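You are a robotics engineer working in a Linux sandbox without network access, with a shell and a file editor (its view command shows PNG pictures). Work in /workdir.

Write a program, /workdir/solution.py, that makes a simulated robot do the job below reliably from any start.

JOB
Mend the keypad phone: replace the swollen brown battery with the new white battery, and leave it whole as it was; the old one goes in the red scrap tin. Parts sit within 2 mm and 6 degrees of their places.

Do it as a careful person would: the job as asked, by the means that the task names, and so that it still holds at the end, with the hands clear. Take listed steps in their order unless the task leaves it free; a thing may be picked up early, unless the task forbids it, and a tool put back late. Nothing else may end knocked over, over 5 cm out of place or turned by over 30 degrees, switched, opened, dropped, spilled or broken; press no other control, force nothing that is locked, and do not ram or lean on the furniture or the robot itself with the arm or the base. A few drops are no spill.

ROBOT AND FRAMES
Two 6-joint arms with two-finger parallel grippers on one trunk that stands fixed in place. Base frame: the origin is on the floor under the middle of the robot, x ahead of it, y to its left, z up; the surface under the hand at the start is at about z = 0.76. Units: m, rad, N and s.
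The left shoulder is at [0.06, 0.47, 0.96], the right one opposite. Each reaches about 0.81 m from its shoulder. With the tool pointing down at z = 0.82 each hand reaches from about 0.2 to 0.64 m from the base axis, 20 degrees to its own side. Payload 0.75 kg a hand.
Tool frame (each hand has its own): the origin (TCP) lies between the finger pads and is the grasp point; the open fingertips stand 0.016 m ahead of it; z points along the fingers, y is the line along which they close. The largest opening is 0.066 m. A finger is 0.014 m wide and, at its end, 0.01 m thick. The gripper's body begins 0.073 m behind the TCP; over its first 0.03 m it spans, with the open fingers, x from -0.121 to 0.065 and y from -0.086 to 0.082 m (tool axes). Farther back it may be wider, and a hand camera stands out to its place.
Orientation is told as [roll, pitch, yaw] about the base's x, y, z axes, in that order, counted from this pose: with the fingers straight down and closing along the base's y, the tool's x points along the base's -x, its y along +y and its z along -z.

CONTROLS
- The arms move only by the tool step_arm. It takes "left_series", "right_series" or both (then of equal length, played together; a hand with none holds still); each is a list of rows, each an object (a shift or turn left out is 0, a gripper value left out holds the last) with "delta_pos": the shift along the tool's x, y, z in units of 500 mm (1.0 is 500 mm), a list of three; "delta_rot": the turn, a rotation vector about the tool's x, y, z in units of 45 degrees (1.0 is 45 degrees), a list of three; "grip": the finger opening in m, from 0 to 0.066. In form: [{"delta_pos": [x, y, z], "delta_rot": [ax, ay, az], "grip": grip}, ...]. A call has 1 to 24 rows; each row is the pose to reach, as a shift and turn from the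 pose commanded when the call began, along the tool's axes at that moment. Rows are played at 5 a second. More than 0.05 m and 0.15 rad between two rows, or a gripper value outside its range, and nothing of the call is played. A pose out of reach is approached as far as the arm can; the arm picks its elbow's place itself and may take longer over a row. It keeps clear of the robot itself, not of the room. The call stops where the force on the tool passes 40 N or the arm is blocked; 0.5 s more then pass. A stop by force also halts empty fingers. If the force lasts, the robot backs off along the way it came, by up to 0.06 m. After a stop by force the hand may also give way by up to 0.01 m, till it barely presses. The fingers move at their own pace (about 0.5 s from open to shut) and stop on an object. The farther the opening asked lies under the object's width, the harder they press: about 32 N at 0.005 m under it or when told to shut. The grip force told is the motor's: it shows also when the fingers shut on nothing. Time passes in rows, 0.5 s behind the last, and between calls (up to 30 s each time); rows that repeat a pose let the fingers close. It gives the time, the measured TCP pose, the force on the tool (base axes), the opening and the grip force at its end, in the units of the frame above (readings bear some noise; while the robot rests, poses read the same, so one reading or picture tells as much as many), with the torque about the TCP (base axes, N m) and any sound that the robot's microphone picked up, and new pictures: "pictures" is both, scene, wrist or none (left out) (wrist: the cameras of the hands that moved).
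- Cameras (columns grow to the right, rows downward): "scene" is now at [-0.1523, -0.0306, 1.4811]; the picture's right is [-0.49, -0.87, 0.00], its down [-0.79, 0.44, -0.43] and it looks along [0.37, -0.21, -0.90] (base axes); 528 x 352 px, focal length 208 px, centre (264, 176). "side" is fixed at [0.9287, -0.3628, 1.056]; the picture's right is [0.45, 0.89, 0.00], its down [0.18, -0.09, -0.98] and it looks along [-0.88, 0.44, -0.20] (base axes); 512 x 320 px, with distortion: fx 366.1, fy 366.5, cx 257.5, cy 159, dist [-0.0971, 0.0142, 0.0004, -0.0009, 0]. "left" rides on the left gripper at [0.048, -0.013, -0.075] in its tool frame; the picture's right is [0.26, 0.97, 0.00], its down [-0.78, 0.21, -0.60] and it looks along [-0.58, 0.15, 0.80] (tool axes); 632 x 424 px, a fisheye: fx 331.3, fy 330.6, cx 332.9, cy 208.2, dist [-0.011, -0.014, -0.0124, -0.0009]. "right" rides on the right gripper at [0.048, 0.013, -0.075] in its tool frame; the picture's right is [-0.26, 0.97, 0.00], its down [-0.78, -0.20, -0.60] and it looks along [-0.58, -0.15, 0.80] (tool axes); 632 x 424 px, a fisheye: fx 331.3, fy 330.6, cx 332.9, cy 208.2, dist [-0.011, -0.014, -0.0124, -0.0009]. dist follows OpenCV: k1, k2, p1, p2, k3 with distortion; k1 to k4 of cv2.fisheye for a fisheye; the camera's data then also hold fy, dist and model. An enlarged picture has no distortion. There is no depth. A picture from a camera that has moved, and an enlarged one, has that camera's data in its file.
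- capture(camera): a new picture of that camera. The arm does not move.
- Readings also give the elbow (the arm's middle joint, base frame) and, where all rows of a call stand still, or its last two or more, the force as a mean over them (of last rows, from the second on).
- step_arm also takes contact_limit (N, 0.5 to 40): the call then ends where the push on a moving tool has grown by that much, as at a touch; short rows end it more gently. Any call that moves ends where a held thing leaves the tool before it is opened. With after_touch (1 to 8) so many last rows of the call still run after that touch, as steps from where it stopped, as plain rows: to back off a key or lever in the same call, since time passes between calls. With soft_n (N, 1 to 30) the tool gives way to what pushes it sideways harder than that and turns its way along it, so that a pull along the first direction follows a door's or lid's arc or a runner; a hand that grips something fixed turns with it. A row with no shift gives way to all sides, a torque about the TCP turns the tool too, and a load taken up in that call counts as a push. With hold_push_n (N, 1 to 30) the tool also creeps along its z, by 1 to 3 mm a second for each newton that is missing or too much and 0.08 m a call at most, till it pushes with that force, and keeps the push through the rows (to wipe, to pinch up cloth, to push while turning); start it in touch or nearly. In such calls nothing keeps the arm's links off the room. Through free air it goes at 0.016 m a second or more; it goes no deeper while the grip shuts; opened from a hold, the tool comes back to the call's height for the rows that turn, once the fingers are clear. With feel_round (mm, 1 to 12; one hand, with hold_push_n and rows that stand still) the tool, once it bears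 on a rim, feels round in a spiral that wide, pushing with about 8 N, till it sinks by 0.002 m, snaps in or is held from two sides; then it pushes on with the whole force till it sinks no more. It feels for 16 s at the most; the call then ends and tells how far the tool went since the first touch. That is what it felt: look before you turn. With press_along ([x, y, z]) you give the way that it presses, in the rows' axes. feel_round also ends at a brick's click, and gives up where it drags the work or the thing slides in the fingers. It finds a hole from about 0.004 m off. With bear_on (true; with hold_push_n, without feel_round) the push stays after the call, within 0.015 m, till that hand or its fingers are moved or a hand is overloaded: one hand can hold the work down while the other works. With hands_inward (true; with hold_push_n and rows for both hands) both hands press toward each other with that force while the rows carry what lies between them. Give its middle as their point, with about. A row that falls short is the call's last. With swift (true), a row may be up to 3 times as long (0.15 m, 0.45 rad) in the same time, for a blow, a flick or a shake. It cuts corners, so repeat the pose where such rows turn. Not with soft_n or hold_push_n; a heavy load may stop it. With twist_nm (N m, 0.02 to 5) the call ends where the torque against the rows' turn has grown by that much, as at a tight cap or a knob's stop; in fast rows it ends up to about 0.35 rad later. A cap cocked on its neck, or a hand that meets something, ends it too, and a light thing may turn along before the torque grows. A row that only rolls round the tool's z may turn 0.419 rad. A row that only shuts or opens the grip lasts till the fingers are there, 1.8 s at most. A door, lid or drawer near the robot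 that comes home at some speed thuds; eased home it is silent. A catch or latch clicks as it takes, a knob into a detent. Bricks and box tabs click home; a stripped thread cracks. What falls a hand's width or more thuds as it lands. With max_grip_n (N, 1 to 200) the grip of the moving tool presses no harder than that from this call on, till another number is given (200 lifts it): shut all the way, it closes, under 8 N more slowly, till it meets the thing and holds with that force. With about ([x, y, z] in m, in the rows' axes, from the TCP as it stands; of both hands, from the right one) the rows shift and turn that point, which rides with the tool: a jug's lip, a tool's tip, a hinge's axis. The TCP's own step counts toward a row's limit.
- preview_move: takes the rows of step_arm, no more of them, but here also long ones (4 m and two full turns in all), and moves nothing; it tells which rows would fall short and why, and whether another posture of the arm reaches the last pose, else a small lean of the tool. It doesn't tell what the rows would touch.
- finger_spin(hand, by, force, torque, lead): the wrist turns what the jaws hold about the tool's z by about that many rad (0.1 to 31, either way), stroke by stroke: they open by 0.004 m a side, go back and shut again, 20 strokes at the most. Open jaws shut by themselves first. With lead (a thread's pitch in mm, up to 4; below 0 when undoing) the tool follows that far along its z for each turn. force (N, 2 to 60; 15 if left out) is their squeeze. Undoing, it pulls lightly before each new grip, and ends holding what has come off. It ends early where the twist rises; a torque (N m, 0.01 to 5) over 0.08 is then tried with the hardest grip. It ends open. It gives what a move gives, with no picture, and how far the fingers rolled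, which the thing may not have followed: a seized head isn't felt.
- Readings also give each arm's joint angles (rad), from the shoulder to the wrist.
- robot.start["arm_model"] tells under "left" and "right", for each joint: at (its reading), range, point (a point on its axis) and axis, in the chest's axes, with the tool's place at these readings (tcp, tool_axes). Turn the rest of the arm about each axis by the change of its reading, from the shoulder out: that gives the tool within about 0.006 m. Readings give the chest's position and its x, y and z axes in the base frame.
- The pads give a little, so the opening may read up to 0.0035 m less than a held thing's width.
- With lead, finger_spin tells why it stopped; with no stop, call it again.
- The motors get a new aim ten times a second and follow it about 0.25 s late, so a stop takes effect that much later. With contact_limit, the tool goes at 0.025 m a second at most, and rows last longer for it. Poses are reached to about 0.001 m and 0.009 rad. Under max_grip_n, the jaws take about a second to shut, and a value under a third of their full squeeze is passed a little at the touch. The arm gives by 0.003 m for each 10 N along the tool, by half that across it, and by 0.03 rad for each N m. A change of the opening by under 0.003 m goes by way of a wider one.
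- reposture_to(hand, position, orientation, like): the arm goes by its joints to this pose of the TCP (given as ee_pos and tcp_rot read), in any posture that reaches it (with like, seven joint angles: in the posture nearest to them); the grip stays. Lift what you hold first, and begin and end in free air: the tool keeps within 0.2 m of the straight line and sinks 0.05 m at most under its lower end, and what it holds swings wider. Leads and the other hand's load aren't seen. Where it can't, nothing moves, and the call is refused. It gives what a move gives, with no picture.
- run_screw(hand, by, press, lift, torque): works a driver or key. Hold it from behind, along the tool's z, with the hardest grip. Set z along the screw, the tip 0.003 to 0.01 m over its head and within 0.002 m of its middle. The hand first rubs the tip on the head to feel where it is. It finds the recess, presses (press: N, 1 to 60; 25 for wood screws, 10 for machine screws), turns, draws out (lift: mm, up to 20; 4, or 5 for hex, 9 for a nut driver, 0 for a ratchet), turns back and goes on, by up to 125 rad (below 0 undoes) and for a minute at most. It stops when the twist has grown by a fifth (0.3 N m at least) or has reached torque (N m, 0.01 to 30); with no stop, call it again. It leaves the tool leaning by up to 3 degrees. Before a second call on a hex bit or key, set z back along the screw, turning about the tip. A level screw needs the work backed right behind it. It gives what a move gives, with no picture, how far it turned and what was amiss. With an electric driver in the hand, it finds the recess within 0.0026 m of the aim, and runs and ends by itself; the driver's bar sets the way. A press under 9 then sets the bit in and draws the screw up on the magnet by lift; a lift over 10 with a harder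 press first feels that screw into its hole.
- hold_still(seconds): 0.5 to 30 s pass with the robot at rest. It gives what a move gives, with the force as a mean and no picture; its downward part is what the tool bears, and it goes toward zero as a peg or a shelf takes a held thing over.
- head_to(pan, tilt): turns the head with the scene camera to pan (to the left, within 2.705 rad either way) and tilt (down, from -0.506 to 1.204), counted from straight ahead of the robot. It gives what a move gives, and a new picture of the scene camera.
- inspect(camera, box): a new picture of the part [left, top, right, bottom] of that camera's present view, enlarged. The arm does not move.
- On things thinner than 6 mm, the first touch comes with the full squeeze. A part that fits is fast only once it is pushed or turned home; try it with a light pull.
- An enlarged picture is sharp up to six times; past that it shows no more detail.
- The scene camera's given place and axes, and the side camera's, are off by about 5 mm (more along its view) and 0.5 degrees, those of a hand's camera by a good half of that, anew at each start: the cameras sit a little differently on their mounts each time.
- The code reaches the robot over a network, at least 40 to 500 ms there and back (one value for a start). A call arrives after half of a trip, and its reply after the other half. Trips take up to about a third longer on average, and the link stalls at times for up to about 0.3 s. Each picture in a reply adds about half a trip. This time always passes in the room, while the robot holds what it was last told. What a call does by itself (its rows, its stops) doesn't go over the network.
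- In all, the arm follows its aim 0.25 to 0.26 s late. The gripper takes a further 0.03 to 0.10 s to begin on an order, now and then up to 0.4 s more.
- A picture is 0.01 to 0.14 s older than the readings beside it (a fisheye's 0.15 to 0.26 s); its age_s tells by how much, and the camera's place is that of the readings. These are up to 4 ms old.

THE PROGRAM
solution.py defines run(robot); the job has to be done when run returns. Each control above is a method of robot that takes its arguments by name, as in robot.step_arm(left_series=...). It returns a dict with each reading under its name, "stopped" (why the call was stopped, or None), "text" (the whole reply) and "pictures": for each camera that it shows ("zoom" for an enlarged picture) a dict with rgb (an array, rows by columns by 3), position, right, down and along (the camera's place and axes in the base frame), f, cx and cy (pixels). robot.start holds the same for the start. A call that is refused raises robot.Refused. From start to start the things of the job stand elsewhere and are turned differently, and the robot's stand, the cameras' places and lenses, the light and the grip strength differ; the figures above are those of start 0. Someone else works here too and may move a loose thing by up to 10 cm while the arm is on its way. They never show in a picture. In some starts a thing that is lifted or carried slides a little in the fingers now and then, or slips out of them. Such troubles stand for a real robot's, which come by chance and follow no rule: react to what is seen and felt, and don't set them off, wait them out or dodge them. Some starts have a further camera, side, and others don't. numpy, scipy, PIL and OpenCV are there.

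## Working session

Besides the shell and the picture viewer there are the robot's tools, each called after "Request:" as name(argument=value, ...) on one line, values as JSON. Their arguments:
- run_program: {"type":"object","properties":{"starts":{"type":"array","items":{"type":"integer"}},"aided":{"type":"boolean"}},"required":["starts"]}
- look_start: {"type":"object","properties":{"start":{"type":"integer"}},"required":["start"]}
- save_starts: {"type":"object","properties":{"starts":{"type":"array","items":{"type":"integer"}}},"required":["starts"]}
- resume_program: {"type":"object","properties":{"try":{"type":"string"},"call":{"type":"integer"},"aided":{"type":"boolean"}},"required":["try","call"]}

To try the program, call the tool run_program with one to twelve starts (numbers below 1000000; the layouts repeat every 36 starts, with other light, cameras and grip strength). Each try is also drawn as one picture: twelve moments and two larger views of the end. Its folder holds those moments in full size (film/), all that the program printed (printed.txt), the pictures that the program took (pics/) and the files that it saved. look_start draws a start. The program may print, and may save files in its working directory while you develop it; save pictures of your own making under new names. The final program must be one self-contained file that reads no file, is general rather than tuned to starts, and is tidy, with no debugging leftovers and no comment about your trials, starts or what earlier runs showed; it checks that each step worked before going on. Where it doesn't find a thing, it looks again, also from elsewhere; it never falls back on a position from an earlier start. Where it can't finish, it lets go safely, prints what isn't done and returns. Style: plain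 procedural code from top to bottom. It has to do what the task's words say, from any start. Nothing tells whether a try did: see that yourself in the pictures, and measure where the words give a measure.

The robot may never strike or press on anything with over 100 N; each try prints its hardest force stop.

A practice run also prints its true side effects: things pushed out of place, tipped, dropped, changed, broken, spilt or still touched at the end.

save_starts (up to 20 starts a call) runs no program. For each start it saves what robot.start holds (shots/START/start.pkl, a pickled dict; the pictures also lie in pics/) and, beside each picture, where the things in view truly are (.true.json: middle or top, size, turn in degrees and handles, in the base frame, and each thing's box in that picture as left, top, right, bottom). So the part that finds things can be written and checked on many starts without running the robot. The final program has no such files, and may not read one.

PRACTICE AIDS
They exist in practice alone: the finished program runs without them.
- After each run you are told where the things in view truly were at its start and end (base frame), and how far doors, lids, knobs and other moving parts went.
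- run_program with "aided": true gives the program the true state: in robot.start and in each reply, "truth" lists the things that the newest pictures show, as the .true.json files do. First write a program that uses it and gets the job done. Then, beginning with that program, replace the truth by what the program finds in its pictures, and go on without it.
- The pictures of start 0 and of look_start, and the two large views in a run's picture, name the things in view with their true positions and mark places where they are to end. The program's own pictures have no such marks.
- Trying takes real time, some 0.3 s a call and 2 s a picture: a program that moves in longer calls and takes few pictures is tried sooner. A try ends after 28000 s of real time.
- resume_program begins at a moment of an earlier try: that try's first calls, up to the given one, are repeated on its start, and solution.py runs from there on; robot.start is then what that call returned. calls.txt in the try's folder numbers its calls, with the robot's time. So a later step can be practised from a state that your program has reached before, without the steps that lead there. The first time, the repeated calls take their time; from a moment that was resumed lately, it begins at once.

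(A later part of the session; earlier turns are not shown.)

```bash
cd /workdir && cat a_see.py a_find.py
```

```text
# ---------------------------------------------------------------- pictures

def pixels(pic, P):
    """Where points, given in the camera's frame, lie in its picture."""
    x, y, z = P[..., 0], P[..., 1], P[..., 2]
    if pic.get('model') == 'fisheye':
        r = np.hypot(x, y) + 1e-12
        t = np.arctan2(r, z)
        g = t * np.polyval([*pic['dist'][::-1], 1], t * t) / r
    else:
        g = 1 / np.maximum(z, 1e-4)
    return np.stack([pic['cx'] + pic['f'] * x * g, pic['cy'] + pic.get('fy', pic['f']) * y * g], -1)


def sample(img, uv):
    uv = uv.astype(np.float32)
    return cv2.remap(img, uv[..., 0], uv[..., 1], cv2.INTER_LINEAR, borderMode=cv2.BORDER_REPLICATE)


def coloured(pic):
    r, g, b = cv2.split(cv2.GaussianBlur(pic['rgb'].astype(np.float32), (0, 0), 0.8) + 12)
    light = r + g + b
    return dict(pic, colours=np.dstack([light / np.median(light), (g - r) / (g + r), (g - b) / (g + b)]))


def zoom(robot, camera, lens, P):
    """An enlarged picture that holds the points P, given in the camera's frame."""
    uv = pixels(lens, P)
    size = lens['rgb'].shape[1::-1]
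    lo = np.clip(uv.min(0), 0, np.subtract(size, 40))
    hi = np.clip(uv.max(0), lo + 40, size)
    return coloured(robot.inspect(camera=camera, box=[int(v) for v in (*lo, *hi)])['pictures']['zoom'])


def unhidden(pic, bodies):
    """A mask of what these convex bodies, given in the camera's frame, leave free."""
    free = np.ones(pic['rgb'].shape[:2], np.float32)
    for P in bodies:
        cv2.fillConvexPoly(free, cv2.convexHull(np.clip(pixels(pic, P), -2e4, 2e4).astype(np.int32)), 0)
    free[:3], free[-3:], free[:, :3], free[:, -3:] = 0, 0, 0, 0
    return free


def without(pic, thing, T, margin):
    """The picture with a thing at T masked out."""
    return dict(pic, free=pic['free'] * unhidden(pic, [apply(inv(pic['place']) @ T, corners(thing, margin))]))


def hand_picture(robot, hand, P):
    """The hand camera's picture of the points P, with the fingers masked out."""
    place = hand['pose'] @ hand['eye']
    pic = zoom(robot, hand['name'], robot.start['pictures'][hand['name']], apply(inv(place), P))
    y = hand['opening'] / 2
    finger = np.array([[side * x, y + out, z] for side in (-1, 1) for x, z, outs in
                       ((0.0062, 0.001, (-0.001, 0.003)), (0.02, -0.045, (-0.001, 0.025))) for out in outs])
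    fingers = [apply(inv(hand['eye']), TIP_IN_VIEW + finger * [1, side, 1]) for side in (-1, 1)]
    return dict(pic, place=place, free=unhidden(pic, fingers))


def scene_picture(robot, T, length, width):
    """The scene camera's picture of the table around T."""
    lens = robot.head_to(pan=0, tilt=0.95)['pictures']['scene']
    part = np.array([[T[0, 3] + x * length, T[1, 3] + y * width, TABLE] for x in (-0.5, 0.5) for y in (-0.5, 0.5)])
    pic = zoom(robot, 'scene', lens, apply(inv(camera_pose(lens)), part))
    return dict(pic, place=camera_pose(pic), free=unhidden(pic, []))


# ---------------------------------------------------------------- matching a thing's looks

def overhead(pic, plane, reach, cell):
    """The picture's colours on a square of the plane, less the bare table's, and where the picture shows it."""
    s = np.arange(-round(reach / cell), round(reach / cell) + 1) * cell
    x, y = np.meshgrid(s, s)
    uv = pixels(pic, apply(inv(pic['place']) @ plane, np.dstack([x, y, 0 * x])))
    blur = 0.4 * np.linalg.norm(np.diff(uv[len(s) // 2, len(s) // 2:][:2], axis=0))
    C = sample(cv2.GaussianBlur(pic['colours'], (0, 0), np.clip(blur, 0.3, 8)), uv)
    C[..., 0] = np.log(C[..., 0])
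    shown = sample(pic['free'], uv) > 0.99
    brown = shown & (C[..., 1] < -0.045) & (C[..., 1] > -0.22)
    C -= np.median(C[brown], 0) if brown.sum() > 50 else np.float32(WOOD)
    return C * shown[..., None], shown


def bare(C):
    return (np.abs(C[..., 1]) < 0.045) & (np.abs(C[..., 2]) < 0.06)


def hues(C):
    red, green = C[..., 1] < -0.11, C[..., 1] > 0.2
    return np.select([red, green & (C[..., 2] < -0.08 - 0.1 * C[..., 1]), green & (C[..., 2] > 0.07), green],
                     [REDDISH, BLUISH, GREENISH, TEALISH], DULL)


def evened(colours):
    """Scales colours so that faint differences count beside strong ones."""
    return (np.arcsinh(np.multiply(colours, [1, 20, 15])) * [3, 1, 1]).astype(np.float32)


def drawing(thing, slant, cell):
    """The thing on the bare table, with the sides that show at this slant, and the drawing's first corner."""
    P = corners(thing, 0.007)
    P = P[:, :2] - P[:, 2:] * slant
    x, y = np.meshgrid(*(np.arange(lo, hi, cell) for lo, hi in zip(P.min(0), P.max(0))))
    img = np.zeros(x.shape + (3,), np.float32)
    for x0, x1, y0, y1, top, bottom, colour in thing['looks']:
        for depth in np.linspace(bottom, top, (bottom - top + 7) // 4):
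            u, v = x * 1000 - depth * slant[0], y * 1000 - depth * slant[1]
            inside = np.array([np.minimum(u - x0, x1 - u), np.minimum(v - y0, y1 - v)]) / cell / 1000
            shaded = np.subtract(colour, [0.45 if depth > top else 0, 0, 0])
            img += np.clip(inside + 0.5, 0, 1).prod(0)[..., None] * (evened(shaded) - img)
    return img - img.mean((0, 1)), P.min(0)


def likeness(img, squared, shown, D):
    """How well the drawing D matches the shown part of an image at each place, from about -1 to 1."""
    match = cv2.matchTemplate(img, D, cv2.TM_CCORR)
    sums, squares, area = (cv2.boxFilter(v, -1, D.shape[1::-1], anchor=(0, 0), normalize=False)
                           [:match.shape[0], :match.shape[1]] for v in (img, squared, shown + 1e-3))
    drawn = np.dstack([cv2.matchTemplate(shown, v, cv2.TM_CCORR) for v in (*cv2.split(D), (D * D).sum(2))])
    spread = squares + drawn[..., 3] - ((sums ** 2).sum(2) + (drawn[..., :3] ** 2).sum(2)) / area
    return 2.1 * (match - (sums * drawn[..., :3]).sum(2) / area) / (spread + 0.1 * (D * D).sum())


def search(pic, thing, guess, reach, yaws, cell):
    """The score and pose of the best match of the thing's drawing, near the guess and in its plane."""
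    C, shown = overhead(pic, guess, reach + np.linalg.norm(corners(thing, 0.015), axis=1).max(), cell)
    C = evened(C) * cv2.blur(np.isin(hues(C), thing['hues']).astype(np.float32), (3, 3))[..., None]
    layers = [C, (C * C).sum(2), shown.astype(np.float32)]
    n, best = len(C) // 2, (-1, guess)
    for yaw in yaws:
        plane = guess @ level(yaw)
        eye = (inv(plane) @ pic['place'])[:3, 3]
        D, corner = drawing(thing, np.clip(eye[:2] / eye[2], -1.5, 1.5), cell)
        turned = cv2.getRotationMatrix2D((n, n), np.degrees(yaw), 1)
        score = likeness(*(cv2.warpAffine(layer, turned, C.shape[:2]) for layer in layers), D)
        x, y = np.meshgrid(*((np.arange(m) - n) * cell - c for m, c in zip(score.shape[::-1], corner)))
        k = np.argmax(np.where(np.hypot(x, y) <= reach, score, -1))
        if score.flat[k] > best[0]:
            best = (score.flat[k], plane @ frame([x.flat[k], y.flat[k], 0]))
    return best


def has_mark(pic, thing, T):
    """Whether the thing's tint shows at T. It tells the batteries apart, and the phone from its loose parts."""
    if 'mark' not in thing:
        return True
    x, tint, least = thing['mark']
    return np.median(overhead(pic, T @ frame([x, 0, 0]), 0.1, 0.002)[0][45:56, 45:56] @ tint) > least


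def spy(pic, thing, guess, reach):
    """The score and pose of the thing's best match near the guess, turned any way. It passes over a like thing."""
    for _ in range(2):
        T = search(pic, thing, guess, reach, np.radians(np.arange(0, 360, 15)), 0.003)[1]
        halves = [search(pic, thing, T, 0.008, half + np.radians(np.arange(-9, 10, 3)), 0.001) for half in (0, np.pi)]
        for score, found in sorted(halves, key=lambda match: -match[0]):
            if has_mark(pic, thing, found):
                log('   spy', model_name(thing), reach, float(score), mm(found)[[0, 1, 5]])  #D
                return score * thing.get('weight', 1) * pic.get('weight', 1), found
        log('   spy', model_name(thing), reach, 'passes over', float(score), mm(found)[[0, 1, 5]])  #D
        pic = without(pic, thing, T, 0.004)
    return 0, guess


# ---------------------------------------------------------------- fitting a thing's edges

def across(pic, T, E):
    """The edge points in the picture, with the ways along and across their edges."""
    uv = pixels(pic, apply(T, E[:, :3]))
    t = pixels(pic, apply(T, E[:, :3] + 1e-4 * E[:, 3:6])) - uv
    t /= np.linalg.norm(t, axis=1, keepdims=True) + 1e-12
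    return uv, t, t[:, ::-1] * [1, -1]


def edge_steps(pic, T, E, reach):
    """For each edge point: the best fitting colour step within reach across it, that way, and the step's strength."""
    uv, t, n = across(pic, T, E)
    s = np.arange(-reach - 1, reach + 1.01, 0.5)
    line = uv[:, None] + s[None, :, None] * n[:, None]
    profile = sum(sample(pic['colours'], line + a * t[:, None]) for a in (-3, -1.5, 0, 1.5, 3)) / 5
    g = ((profile[:, 4:] - profile[:, :-4]) * E[:, None, 6:]).sum(2)
    s = s[2:-2]
    k = np.clip(np.argmax(g * np.exp(-0.5 * (s / reach) ** 2), 1), 1, len(s) - 2)
    a, b, c = (g[np.arange(len(k)), k + i] for i in (-1, 0, 1))
    d = s[k] + 0.5 * np.clip(0.5 * (a - c) / np.minimum(a - 2 * b + c, -1e-6), -1, 1)
    return uv + d[:, None] * n, n, b


def best_shifts(pic, edges, guess, reach, depth=0):
    """The three distinct shifts of the guess, in its own axes, that lay its edges best on the picture's."""
    T = inv(pic['place']) @ guess
    E = edges(inv(T)[:3, 3])
    steps = [np.arange(-round(r / 0.0006), round(r / 0.0006) + 1) * 0.0006 for r in (reach, reach, depth)]
    shifts = np.stack(np.meshgrid(*steps), -1).reshape(-1, 3)
    n = 3 * across(pic, T, E)[2]
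    uv = pixels(pic, apply(T, E[None, :, :3] + shifts[:, None]))
    step = ((sample(pic['colours'], uv + n) - sample(pic['colours'], uv - n)) * E[:, 6:]).sum(2)
    score, best = (np.clip(step, -0.25, 0.25) * sample(pic['free'], uv)).sum(1), []
    for _ in range(3):
        best.append(shifts[score.argmax()])
        score[np.linalg.norm(shifts - best[-1], axis=1) < 0.002] = -np.inf
    return best


def fit(pic, edges, guess, doubt, shift=(0, 0, 0), reaches=(10, 6, 4, 3, 2)):
    """A pose refined by the edges and held near the guess by the doubt (m, rad), and the share of edges that agree."""
    start, sigma = inv(pic['place']) @ guess, np.repeat(doubt, 3)
    x = np.r_[shift, 0, 0, 0] / sigma

    def posed(x):
        return start @ frame(x[:3] * sigma[:3], turn(x[3:] * sigma[3:]))

    def misses(x):
        return ((pixels(pic, apply(posed(x), E[:, :3])) - found) * n).sum(1)

    for reach in reaches:
        E = edges(inv(posed(x))[:3, 3])
        E = E[sample(pic['free'], pixels(pic, apply(posed(x), E[None, :, :3])))[0] > 0.99]
        if len(E) < 12:
            return guess, 0
        found, n, strength = edge_steps(pic, posed(x), E, reach)
        sure = np.clip(strength / 0.06, 0, 1)
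        for _ in range(4):
            r = misses(x)
            J = np.stack([(misses(x + 1e-3 * e) - r) / 1e-3 for e in np.eye(6)], 1)
            w = sure ** 2 / ((reach / 4) ** 2 + r ** 2) / 4
            x = x - np.linalg.solve(J.T @ (J * w[:, None]) + np.eye(6), J.T @ (w * r) + x)
    agrees, lengthwise = (np.abs(misses(x)) < 1) & (sure > 0.4), np.abs(E[:, 3]) > 0.7
    each_way = [agrees[way].mean() + 0.2 for way in (lengthwise, ~lengthwise) if way.sum() > 7]
    return pic['place'] @ posed(x), min([agrees.sum() / max(len(E), 60)] + each_way)


def track(pic, edges, guess, doubt):
    """The pose and share of edges that are known to within some mm."""
    best = (guess, 0)
    for shift in best_shifts(pic, edges, guess, 0.0045):
        found = fit(pic, edges, guess, doubt, shift)
        if found[1] > best[1] + 0.03:
            best = found
        if best[1] >= 0.93:
            break
    seen(pic, edges, guess, *best)  #D
    return best


def identify(pic, thing, guess, reach, halves=(0,)):
    """Likewise for a thing that is only roughly known and may lie aslant. It fits from starts around its matches."""
    best, rng = (guess, 0), np.random.default_rng(0)
    matches = [search(pic, thing, guess, reach, half + np.radians(np.arange(-15, 16, 3)), 0.001) for half in halves]
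    starts = [T for score, T in sorted(matches, key=lambda match: -match[0]) if score > 0.25]
    for k in range(16 * len(starts)):
        start, scatter = best[0] if k % 4 == 3 else starts[k % 4 % len(starts)], float(k > 1)
        start = start @ frame(rng.normal(0, 0.002 * scatter, 3), turn(rng.normal(0, 0.12 * scatter, 3) * [1, 1, 0.1]))
        found = fit(pic, thing['edges'], start, (0.01, 0.1), reaches=(30, 20, 12, 8, 5, 3, 2)[k // 4 % 3:])
        if found[1] > best[1] + 0.03:
            best = found
        if best[1] >= 0.93:
            break
    seen(pic, thing['edges'], guess, *best)  #D
    return best


def second_guess(pic, thing, best, guess, reach, halves=(0,)):
    """Where the best fit so far is bad, seeks the thing around a guess, and takes what fits clearly better."""
    found = identify(pic, thing, guess, reach, halves) if best[1] < 0.82 else best
    return found if 1 - found[1] < 0.45 * (1 - best[1]) else best


def follow(pic, thing, guess, doubt, reach):
    return second_guess(pic, thing, track(pic, thing['edges'], guess, doubt), guess, reach)


def make_out(pic, thing, guess):
    """Also allows for a loose part on the tin's rim or leaning by one end, and for a battery turned any way."""
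    is_battery = thing['edges'] is battery_edges
    halves = (0, np.pi) if is_battery else (0,)
    if is_battery:
        best = identify(pic, thing, spy(pic, thing, guess, 0.035)[1], 0.012, halves)
    else:
        best = identify(pic, thing, guess, 0.035)
    if thing['loose']:
        for height, lean in ((0.028, 0), (0.011, 0.5), (0.011, -0.5)):
            T = raised(on_table(thing, guess), height) @ frame(R=turn([0, lean, 0]))
            best = second_guess(pic, thing, best, T, 0.045, halves)
    return (guess, 0) if is_battery and not has_mark(pic, thing, best[0]) else best


# ---------------------------------------------------------------- looking with a hand

def find_camera(robot, hand):
    """Finds where the hand's camera really sits, from its view of the open fingertips, till it has had a clear one."""
    if hand['sighted'] > 0.9:
        return
    ends = []
    for side in (-1, 1):
        a, b = (TIP_IN_VIEW * 1000 + [x, side * (hand['opening'] * 500 - 0.1), 0] for x in (5, -5))
        c = a + [0, side * 1.7, 0]
        pairs = (c + [2.4, side * 5.1, -12], c), (a, b), (b, b + [-5.4, side * 1.45, -15])
        ends += [pair[::side] for pair in pairs]
    E = lines(ends, GREYER - BRIGHT, 1.0)
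    pic = hand_picture(robot, hand, apply(hand['pose'], E[:, :3] * [2, 1.25, 1]))
    pic['free'] = unhidden(pic, [])
    shift = best_shifts(pic, lambda eye: E, hand['pose'], 0.007, 0.007)[0]
    tool, share = fit(pic, lambda eye: E, hand['pose'], (0.003, 0.002), shift)
    log('eye', hand['name'], mm(inv(hand['pose']) @ tool), share)  #D
    if share > hand['sighted']:
        hand['eye'], hand['sighted'] = inv(tool) @ pic['place'], share


def span(thing, hold):
    """The width of a thing between the fingers."""
    x0, x1, y, _ = thing['box']
    return x1 - x0 if abs(hold[0, 1]) > 0.7 else 2 * y


def has_hold(hand, thing):
    return abs(hand['opening'] + 0.001 - span(thing, hand['hold'])) < 0.0035


def peer(robot, hand, P=np.zeros((0, 3))):
    """The hand's picture of the points P. It also notes how the load sits in the fingers, and masks the load out."""
    if not hand['load']:
        return hand_picture(robot, hand, P)
    thing, T = hand['load'], hand['pose'] @ hand['held']
    pic = hand_picture(robot, hand, np.vstack([P, apply(T, corners(thing, 0.006))]))
    found, share = follow(pic, thing, T, (0.003, 0.03), 0.012)
    if share < 0.45 or not has_hold(hand, thing):
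        raise Setback(f"the {thing['name']} does not sit in the fingers as it should")
    hand['held'] = inv(hand['pose']) @ found
    if not near(hand['held'], inv(hand['hold']), 0.02, 0.22):
        raise Setback(f"the {thing['name']} has slid too far in the fingers")
    return without(pic, thing, found, 0.0006)


def look(robot, hand, thing, guess, rough=False):
    """The thing's pose as the hand's camera sees it."""
    pic = peer(robot, hand, apply(guess, corners(thing, 0.03 if rough else 0.008)))
    T, share = make_out(pic, thing, guess) if rough else follow(pic, thing, guess, (0.0015, 0.008), 0.025)
    if share < (0.62 if rough else 0.5):
        raise Setback(f"the {thing['name']} is not where it was")
    PLACES[thing['name']] = T
    return T


def sits(robot, hand, phone, body, part, place, slack):
    """Whether a part has its place on the phone, each told by its edges. The hand goes where it sees the head, too."""
    hold = hand['hold']
    move(robot, hand, phone @ frame([0.03 if hold[0, 0] > 0 else 0, 0, HOVER]) @ hold, 0.012, WIDE)
    pic = peer(robot, hand, apply(phone, corners(WHOLE, 0.008)))
    phone, share = track(pic, body, phone, (0.0015, 0.008))
    found, part_share = track(pic, part, phone @ place, (0.0015, 0.03))
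    log('   sits', mm(inv(phone @ place) @ found), share, part_share)  #D
    return share > 0.55 and part_share > 0.7 and near(found, phone @ place, slack, 30 * slack)


# ---------------------------------------------------------------- finding things on the bench

def park(robot, hand):
    """Draws the hand back and takes it out of the scene camera's view."""
    if hand['parked']:
        return
    rest = frame([0.30, 0.36 * hand['side'], TABLE + 0.22], DOWN)
    back = (TABLE + 0.08 - hand['pose'][2, 3]) / -hand['pose'][2, 2]
    if back > 0.005:
        move(robot, hand, hand['pose'] @ frame([0, 0, -back]), 0.015)
    move(robot, hand, rest, 0.04, WIDE)
    note(robot.reposture_to(hand=hand['name'], position=rest[:3, 3].tolist(), orientation=[0, 0, 0],
                            like=np.insert(joints_for(hand, rest), 2, 0).tolist()))
    hand.update(aim=between(rest, hand['pose'], 0.5), parked=True)
    find_camera(robot, hand)


def pictures(robot, view, T):
    """The view of the bench and, as more are asked for, a closer one around T and each hand's, which count less."""
    yield view
    yield scene_picture(robot, T, 0.34, 0.4)
    for hand in HANDS.values():
        half = np.array([[x, y * hand['side'], 0] for x in (-0.2, 0.2) for y in (-0.08, 0.3)])
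        move(robot, hand, frame([0.27, 0.1 * hand['side'], TABLE + 0.27], DOWN), 0.04)
        pic = hand_picture(robot, hand, apply(BENCH, half))
        park(robot, hand)
        yield dict(pic, weight=0.85)


def find(robot, view, forms, sure):
    """Which of its forms a thing has, and its pose on the table. In doubt it looks again, also from elsewhere."""
    name, matches = forms[0]['name'], []
    last = PLACES.get(name, BENCH)
    for pic in pictures(robot, view, last):
        for T, reach in ((last, 0.02 if pic is view else 0.13), (BENCH, 0.28)):
            matches += [(*spy(pic, form, on_table(form, T), reach), form) for form in forms]
        score, T, form = max(matches, key=lambda match: match[0])
        if score > sure:
            break
    if score < 0.75 * sure:
        raise Setback(f'the {name} is not to be seen')
    PLACES[name] = T
    return form, T


def survey(robot):
    """The view of the whole bench. It also finds the tin."""
    view = scene_picture(robot, BENCH, 0.46, 0.64)
    VIEWS.append((len(LOG) - 1, dict(PLACES)))  #D
    find(robot, view, [TIN], 0.4)
    return view


def find_part(robot, view, thing):
    """The pose of the cover or of a battery, with the way round and the slant at which a hand saw it last."""
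    last = PLACES.get(thing['name'])
    T = find(robot, view, [thing], 0.7)[1]
    if last is not None:
        if abs(swing(last, T)) > np.pi / 2:
            T = T @ level(np.pi)
        if near(T, last, 0.03, 0.6):
            T = level(swing(last, T), T[:3, 3]) @ frame(R=last[:3, :3])
    PLACES[thing['name']] = T
    return T


def is_scrapped(view):
    """Whether the old battery's beige, a third of its face or more, shows inside the tin's rim."""
    C = overhead(view, PLACES['tin'], 0.1, 0.002)[0][31:70, 24:77]
    return np.sum((hues(C) == DULL) & (C[..., 2] > 0)) > 150


def find_in_bay(battery, phone):
    """A battery that the scene shows over the bay, loose unless it lies in it, and its pose as a hand saw it turned."""
    T = phone @ BAY
    last = PLACES.get(battery['name'], T)
    if near(T, last, 0.045):
        T = frame(T[:3, 3], last[:3, :3])
    return dict(battery, loose=not near(T, phone @ BAY, 0.005, 0.3)), T
```

```bash
cd /workdir && cat a_plan.py
```

```text
# ---------------------------------------------------------------- room and reach

def hand_balls(T, opening):
    """The hand at a pose, or at each of many, as balls (x, y, z, radius), the fingers' fourteen first."""
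    y = opening / 2
    finger = [(0, y + 0.003, 0.009, 0.007), (0.003, y + 0.006, 0, 0.009), (0.002, y + 0.011, -0.014, 0.015)]
    finger += [(x, y + 0.016, z, 0.016) for x in (-0.014, 0.015) for z in (-0.034, -0.052)]
    body = [(0, y, -0.085, 0.023) for y in np.linspace(-0.064, 0.064, 7)]
    body += [(-0.028, 0, -0.092, 0.02), (0.025, 0, -0.092, 0.02)]
    for y in (-0.013, 0.013):
        body += [(0.048, y, -0.082, 0.015), (-0.103, y, -0.111, 0.021), (-0.08, y, -0.121, 0.021),
                 (-0.055, y, -0.122, 0.021)]
    wrist = [(-0.008, 0, -0.115, 0.04), (-0.008, 0, -0.15, 0.04), (0, 0, -0.195, 0.038)]
    B = np.vstack([finger, np.multiply(finger, [1, -1, 1, 1]), body, wrist])
    return np.insert(apply(T, B[:, :3]), 3, B[:, 3], axis=-1)


def arm_balls(hand, T, opening):
    elbow, wrist = forward(hand, joints_for(hand, T))[2][2:4]
    return np.vstack([hand_balls(T, opening), np.linspace([*elbow, 0.036], [*wrist, 0.036], 7)])


def clearance(A, B):
    return (np.linalg.norm(A[:, None, :3] - B[:, :3], axis=2) - A[:, None, 3] - B[:, 3]).min()


def lack(value, ample, least):
    """A cost: zero for an ample value, rising to one at the least that will do, and unfit below that."""
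    short = np.maximum(0, (ample - value) / (ample - least))
    return short ** 2 + UNFIT * (short > 1)


def strain(hand, T, opening):
    """How ill a pose, or each of many, suits the arm: by its joints and its room to the table, tin and trunk."""
    q, B = joints_for(hand, T), hand_balls(T, opening)
    P, radius = B[..., :3], B[..., 3]
    in_tin = apply(inv(PLACES['tin']), P)
    outside = np.abs(in_tin[..., :2]) - TIN['box'][1:3] + 0.0015
    to_wall = np.linalg.norm(np.maximum(outside, 0), axis=-1) + np.minimum(outside.max(-1), 0)
    to_trunk = np.linalg.norm(np.maximum(P[..., ::2] - [0.17, 0.83], 0), axis=-1)
    return (lack(q[..., 2], 1.2, 0.55) + lack(q[..., 4], 0.6, 0.3) + lack(leeway(hand, q), 0.3, 0.1)
            + lack((P[..., 2] - radius)[..., 14:].min(-1) - TABLE, 0.055, 0.035)
            + lack((np.hypot(to_wall, np.maximum(in_tin[..., 2], 0)) - radius).min(-1), 0.012, -0.012)
            + lack((to_trunk - radius).min(-1), 0.04, 0.005))


def hold_strain(hand, thing, T, hold):
    opening = span(thing, hold) + SLACK
    return np.maximum(strain(hand, T @ hold, opening), strain(hand, raised(T @ hold, HOVER), opening))


def carry_strain(hand, thing, T, goals, hold):
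    """The strain at each goal and on the level way there from T, on which no joint may go the long way round."""
    way = [level(heading(T) + u * swing(T, goals), T[:3, 3] + u * (goals[..., :3, 3] - T[:3, 3]))
           for u in np.linspace(0, 1, 4)]
    way = raised(np.array(way), 0.04) @ hold
    stride = np.abs(np.diff(joints_for(hand, way), axis=0)).max((0, -1))
    midway = strain(hand, way[1:3], span(thing, hold)).max(0)
    return np.maximum(hold_strain(hand, thing, goals, hold), midway) + lack(-stride, -0.5, -2)


def failures(hand, hold):
    """The cost of trying once more what has gone wrong."""
    return 0.05 * len(hand['failed']) + 0.12 * sum(near(hold, other, 0.012, 0.2) for other in hand['failed']) ** 2


def cells(P):
    """Where points lie in the bench's overhead picture."""
    return np.clip(np.round((P[..., :2] - BENCH[:2, 3] + 0.3) / 0.003), 0, 200).astype(np.int32)


def at(chart, P):
    """What a chart of the bench holds at these points."""
    c = cells(P)
    return chart[c[..., 1], c[..., 0]]


def room_on_bench(view, thing, T, margin, is_free):
    """A chart of the distance to the nearest thing, with the place of a thing at T counted as free or as taken."""
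    C, shown = overhead(view, BENCH, 0.3, 0.003)
    free = (shown & bare(C)).astype(np.uint8)
    if T is not None:
        cv2.fillConvexPoly(free, cv2.convexHull(cells(apply(T, corners(thing, margin)))), int(is_free))
    return cv2.distanceTransform(free, cv2.DIST_L2, 3) * 0.003


def free_spots(view, thing, T):
    """Poses for a thing that now lies at T, on bare table with room for the fingers, and the cost of each."""
    if thing['name'] == 'phone':
        room = room_on_bench(view, thing, T, 0.012, True)
    else:
        room = room_on_bench(view, WHOLE, PLACES.get('home'), 0.004, False)
    grid = np.meshgrid(np.arange(0.275, 0.56, 0.015), np.arange(-0.21, 0.22, 0.015), YAWS)
    x, y, yaw = (v.ravel() for v in grid)
    spots = level(heading(T) + yaw, np.c_[x, y, 0 * x + TABLE + thing['box'][3]])
    fingers = [[thing['grips'][0], side * (thing['box'][2] + 0.012), 0] for side in (-1, 1)]
    cost = lack(at(room, apply(spots, np.vstack([footprint(thing), fingers]))).min(1), 0.03, 0.008)
    cost = cost + 2 * np.hypot(x - T[0, 3], y - T[1, 3]) + 0.1 * (1 - np.cos(yaw))
    best = np.argsort(cost)[:4000]
    return spots[best], cost[best]


# ---------------------------------------------------------------- plans

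def tips_at(p, R):
    """The tool's pose with the fingertips at p, turned by R from straight down."""
    return frame(p, R @ DOWN) @ frame(-TIP)


def touching(p, R):
    """Likewise, with the lowest corner of the shut fingertips at p."""
    return tips_at(p, R) @ frame(np.tanh(10 * (R @ DOWN)[2]) * [0.007, 0.005, 0])


def holds(thing):
    """The ways to hold a thing by its sides, as the tool's poses in its frame, each after its cost."""
    ways = []
    for k, x in enumerate(thing['grips']):
        for flip in (0, np.pi):
            for pitch in (-0.6, -0.45, -0.3, -0.15, 0, 0.15, 0.3, 0.45):
                cost = 2 * k + pitch ** 2
                if flip:
                    cost += 0.15
                elif thing is COVER:
                    cost += lack(pitch, 0.1, -0.2)  # the camera has to see the phone's head past the cover
                tips = [x, 0, 0.007 * abs(np.sin(pitch)) - thing['depth']]
                ways.append((cost, tips_at(tips, turn([0, 0, flip]) @ turn([0, pitch, 0]))))
    return ways


def ways_to_hold(thing, poses):
    """The hands and holds that suit a thing at one of these poses, the best first, each after its cost."""
    ways = [(cost + failures(hand, hold) + hold_strain(hand, thing, poses, hold).min(), hand, hold)
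            for hand in HANDS.values() for cost, hold in holds(thing)]
    return sorted((way for way in ways if way[0] < UNFIT), key=lambda way: way[0])


def best_way(thing, T):
    ways = ways_to_hold(thing, T)
    if not ways:
        raise Setback('no hand reaches there')
    return ways[0][1:]


def ways_to_take(view, thing, T, anywhere):
    """The ways to hold a thing at T, by the fingers' room beside its middle or, if anywhere will do, near its ends."""
    C = overhead(view, raised(BENCH, T[2, 3] - TABLE), 0.3, 0.003)[0]
    taken = ~bare(C) & (cv2.blur((hues(C) == BLUISH) * 1.0, (3, 3)) < 0.1)  # the blue rest is low enough
    length = thing['box'][1] - thing['box'][0]
    sites = [(0, np.eye(4))]
    if anywhere:
        sites += [(0.6, frame([u * length, 0, 0])) for u in (-0.3, 0.3)]
    if anywhere and length + SLACK < WIDE:
        sites.append((0.6, level(np.pi / 2)))
    ways = []
    for extra, site in sites:
        finger = np.array([[thing['grips'][0] + x, span(thing, site) / 2 + y, 0]
                           for x in (-0.006, 0, 0.006) for y in (0.008, 0.012, 0.016)])
        extra += 2.5 * max(at(taken, apply(T @ site, finger * [1, side, 1])).mean() for side in (-1, 1))
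        ways += [(cost + extra + failures(hand, site @ hold) - failures(hand, hold), hand, site @ hold)
                 for cost, hand, hold in ways_to_hold(thing, T @ site)]
    return sorted(ways, key=lambda way: way[0])


def plan_opening(phones, costs):
    """The cost, the best of these poses of the phone, a hand and hold for its cover, a hand and pose for its head."""
    leans = np.array([touching(ON_HEAD, turn(lean * np.array([-np.sin(way), np.cos(way), 0])) @ turn([0, 0, way + yaw]))
                      for way in np.radians(np.arange(-90, 91, 15))
                      for lean in np.radians([12, 24, 36]) for yaw in np.radians([-45, 0, 45])])
    pinning = {name: np.array([0.5 * strain(hand, phones @ lean, 0) + failures(hand, lean) for lean in leans])
               for name, hand in HANDS.items()}
    plans = [(UNFIT,)]
    for cost, hold in holds(COVER):
        swept = np.vstack([hand_balls(raised(hold, u * HOVER), span(COVER, hold) + SLACK) for u in (0, 0.5, 1)])
        crowding = lack(np.array([clearance(swept, hand_balls(lean, 0)) for lean in leans]), 0.035, 0.015)
        for worker, holder in ((HANDS['left'], HANDS['right']), (HANDS['right'], HANDS['left'])):
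            working = costs + cost + failures(worker, hold) + hold_strain(worker, COVER, phones, hold)
            total = working + pinning[holder['name']] + crowding[:, None]
            j, k = np.unravel_index(total.argmin(), total.shape)
            worker_balls = arm_balls(worker, raised(phones[k] @ hold, 0.02), WIDE)
            if clearance(worker_balls, arm_balls(holder, phones[k] @ leans[j], 0)) > 0.012:
                plans.append((total.min(), phones[k], worker, hold, holder, leans[j]))
    return min(plans, key=lambda plan: plan[0])


def plan_shift(view, phone):
    """The cost, and a hand, hold and spot to move the phone to where both hands can work on it."""
    spots, costs = free_spots(view, WHOLE, phone)
    plans = [(UNFIT,)]
    for cost, hand, hold in ways_to_hold(WHOLE, phone)[:3]:
        moving = costs + 0.5 * (cost + carry_strain(hand, WHOLE, phone, spots, hold))
        easy = np.argsort(moving + 4 * np.abs(spots[:, 1, 3]))[:400]
        total, *plan = plan_opening(spots[easy], moving[easy])
        if plan:
            plans.append((total, hand, hold, plan[0]))
    return min(plans, key=lambda plan: plan[0])


def plan_stop(view, thing, T, ways, goals):
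    """The cost, and a hand, hold and free spot to lay a thing down so that it can be taken from there to a goal."""
    spots, costs = free_spots(view, thing, T)
    onward = np.full(len(spots), 5.0)
    for cost, hand, hold in ways_to_hold(thing, goals)[:4]:
        goal = goals[hold_strain(hand, thing, goals, hold).argmin()]
        onward = np.minimum(onward, cost + carry_strain(hand, thing, goal, spots, hold))
    plans = [(UNFIT / 2, None, None, None)]
    for cost, hand, hold in ways[:6]:
        total = cost + costs + onward + 0.5 * carry_strain(hand, thing, T, spots, hold)
        plans.append((total.min(), hand, hold, spots[total.argmin()]))
    return min(plans, key=lambda plan: plan[0])


def plan_carry(view, thing, T, goals, direct=True):
    """A hand and hold to take a thing, a spot to lay it down, and its goal: None where it must stop at the spot."""
    by_spot, *stop = plan_stop(view, thing, T, ways_to_take(view, thing, T, thing['loose']), goals)
    ways = ways_to_take(view, thing, T, False) if direct else []
    costs = np.array([cost + carry_strain(hand, thing, T, goals, hold) for cost, hand, hold in ways])
    log('   plan', thing['name'], 'stop', by_spot, *[stop[0]['name'], hd(stop[1]), mm(stop[2])[[0, 1, 5]]] if stop[0] else [], *[f"direct {costs.min():.2f} {w[1]['name']} {hd(w[2])}" for w in ways[costs.min(1).argmin():][:1]] if ways else [])  #D
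    if ways and costs.min() < by_spot + 0.4:
        j, k = np.unravel_index(costs.argmin(), costs.shape)
        _, hand, hold = ways[j]
        spot = plan_stop(view, thing, goals[k], [ways[j]], goals)[3]
        return hand, hold, T if spot is None else spot, goals[k]
    if not stop[0]:
        raise Setback(f"the {thing['name']} is out of reach")
    return *stop, None


def plan_drag(view, thing, T):
    """A hand, hold and goal to slide a thing a little way over bare table."""
    hand, hold = best_way(thing, T)
    room = room_on_bench(view, thing, T, 0.004, True)
    shifts = 0.05 * level(YAWS)[:, :3, 0]
    goals = np.array([frame(shift) @ on_table(thing, T) for shift in shifts])
    swept = np.hstack([apply(goals, footprint(thing)) - u * shifts[:, None] for u in (0, 0.4)])
    costs = 10 * np.exp(-at(room, swept) / 0.008).mean(1) + hold_strain(hand, thing, goals, hold)
    return hand, hold, goals[costs.argmin()]
```

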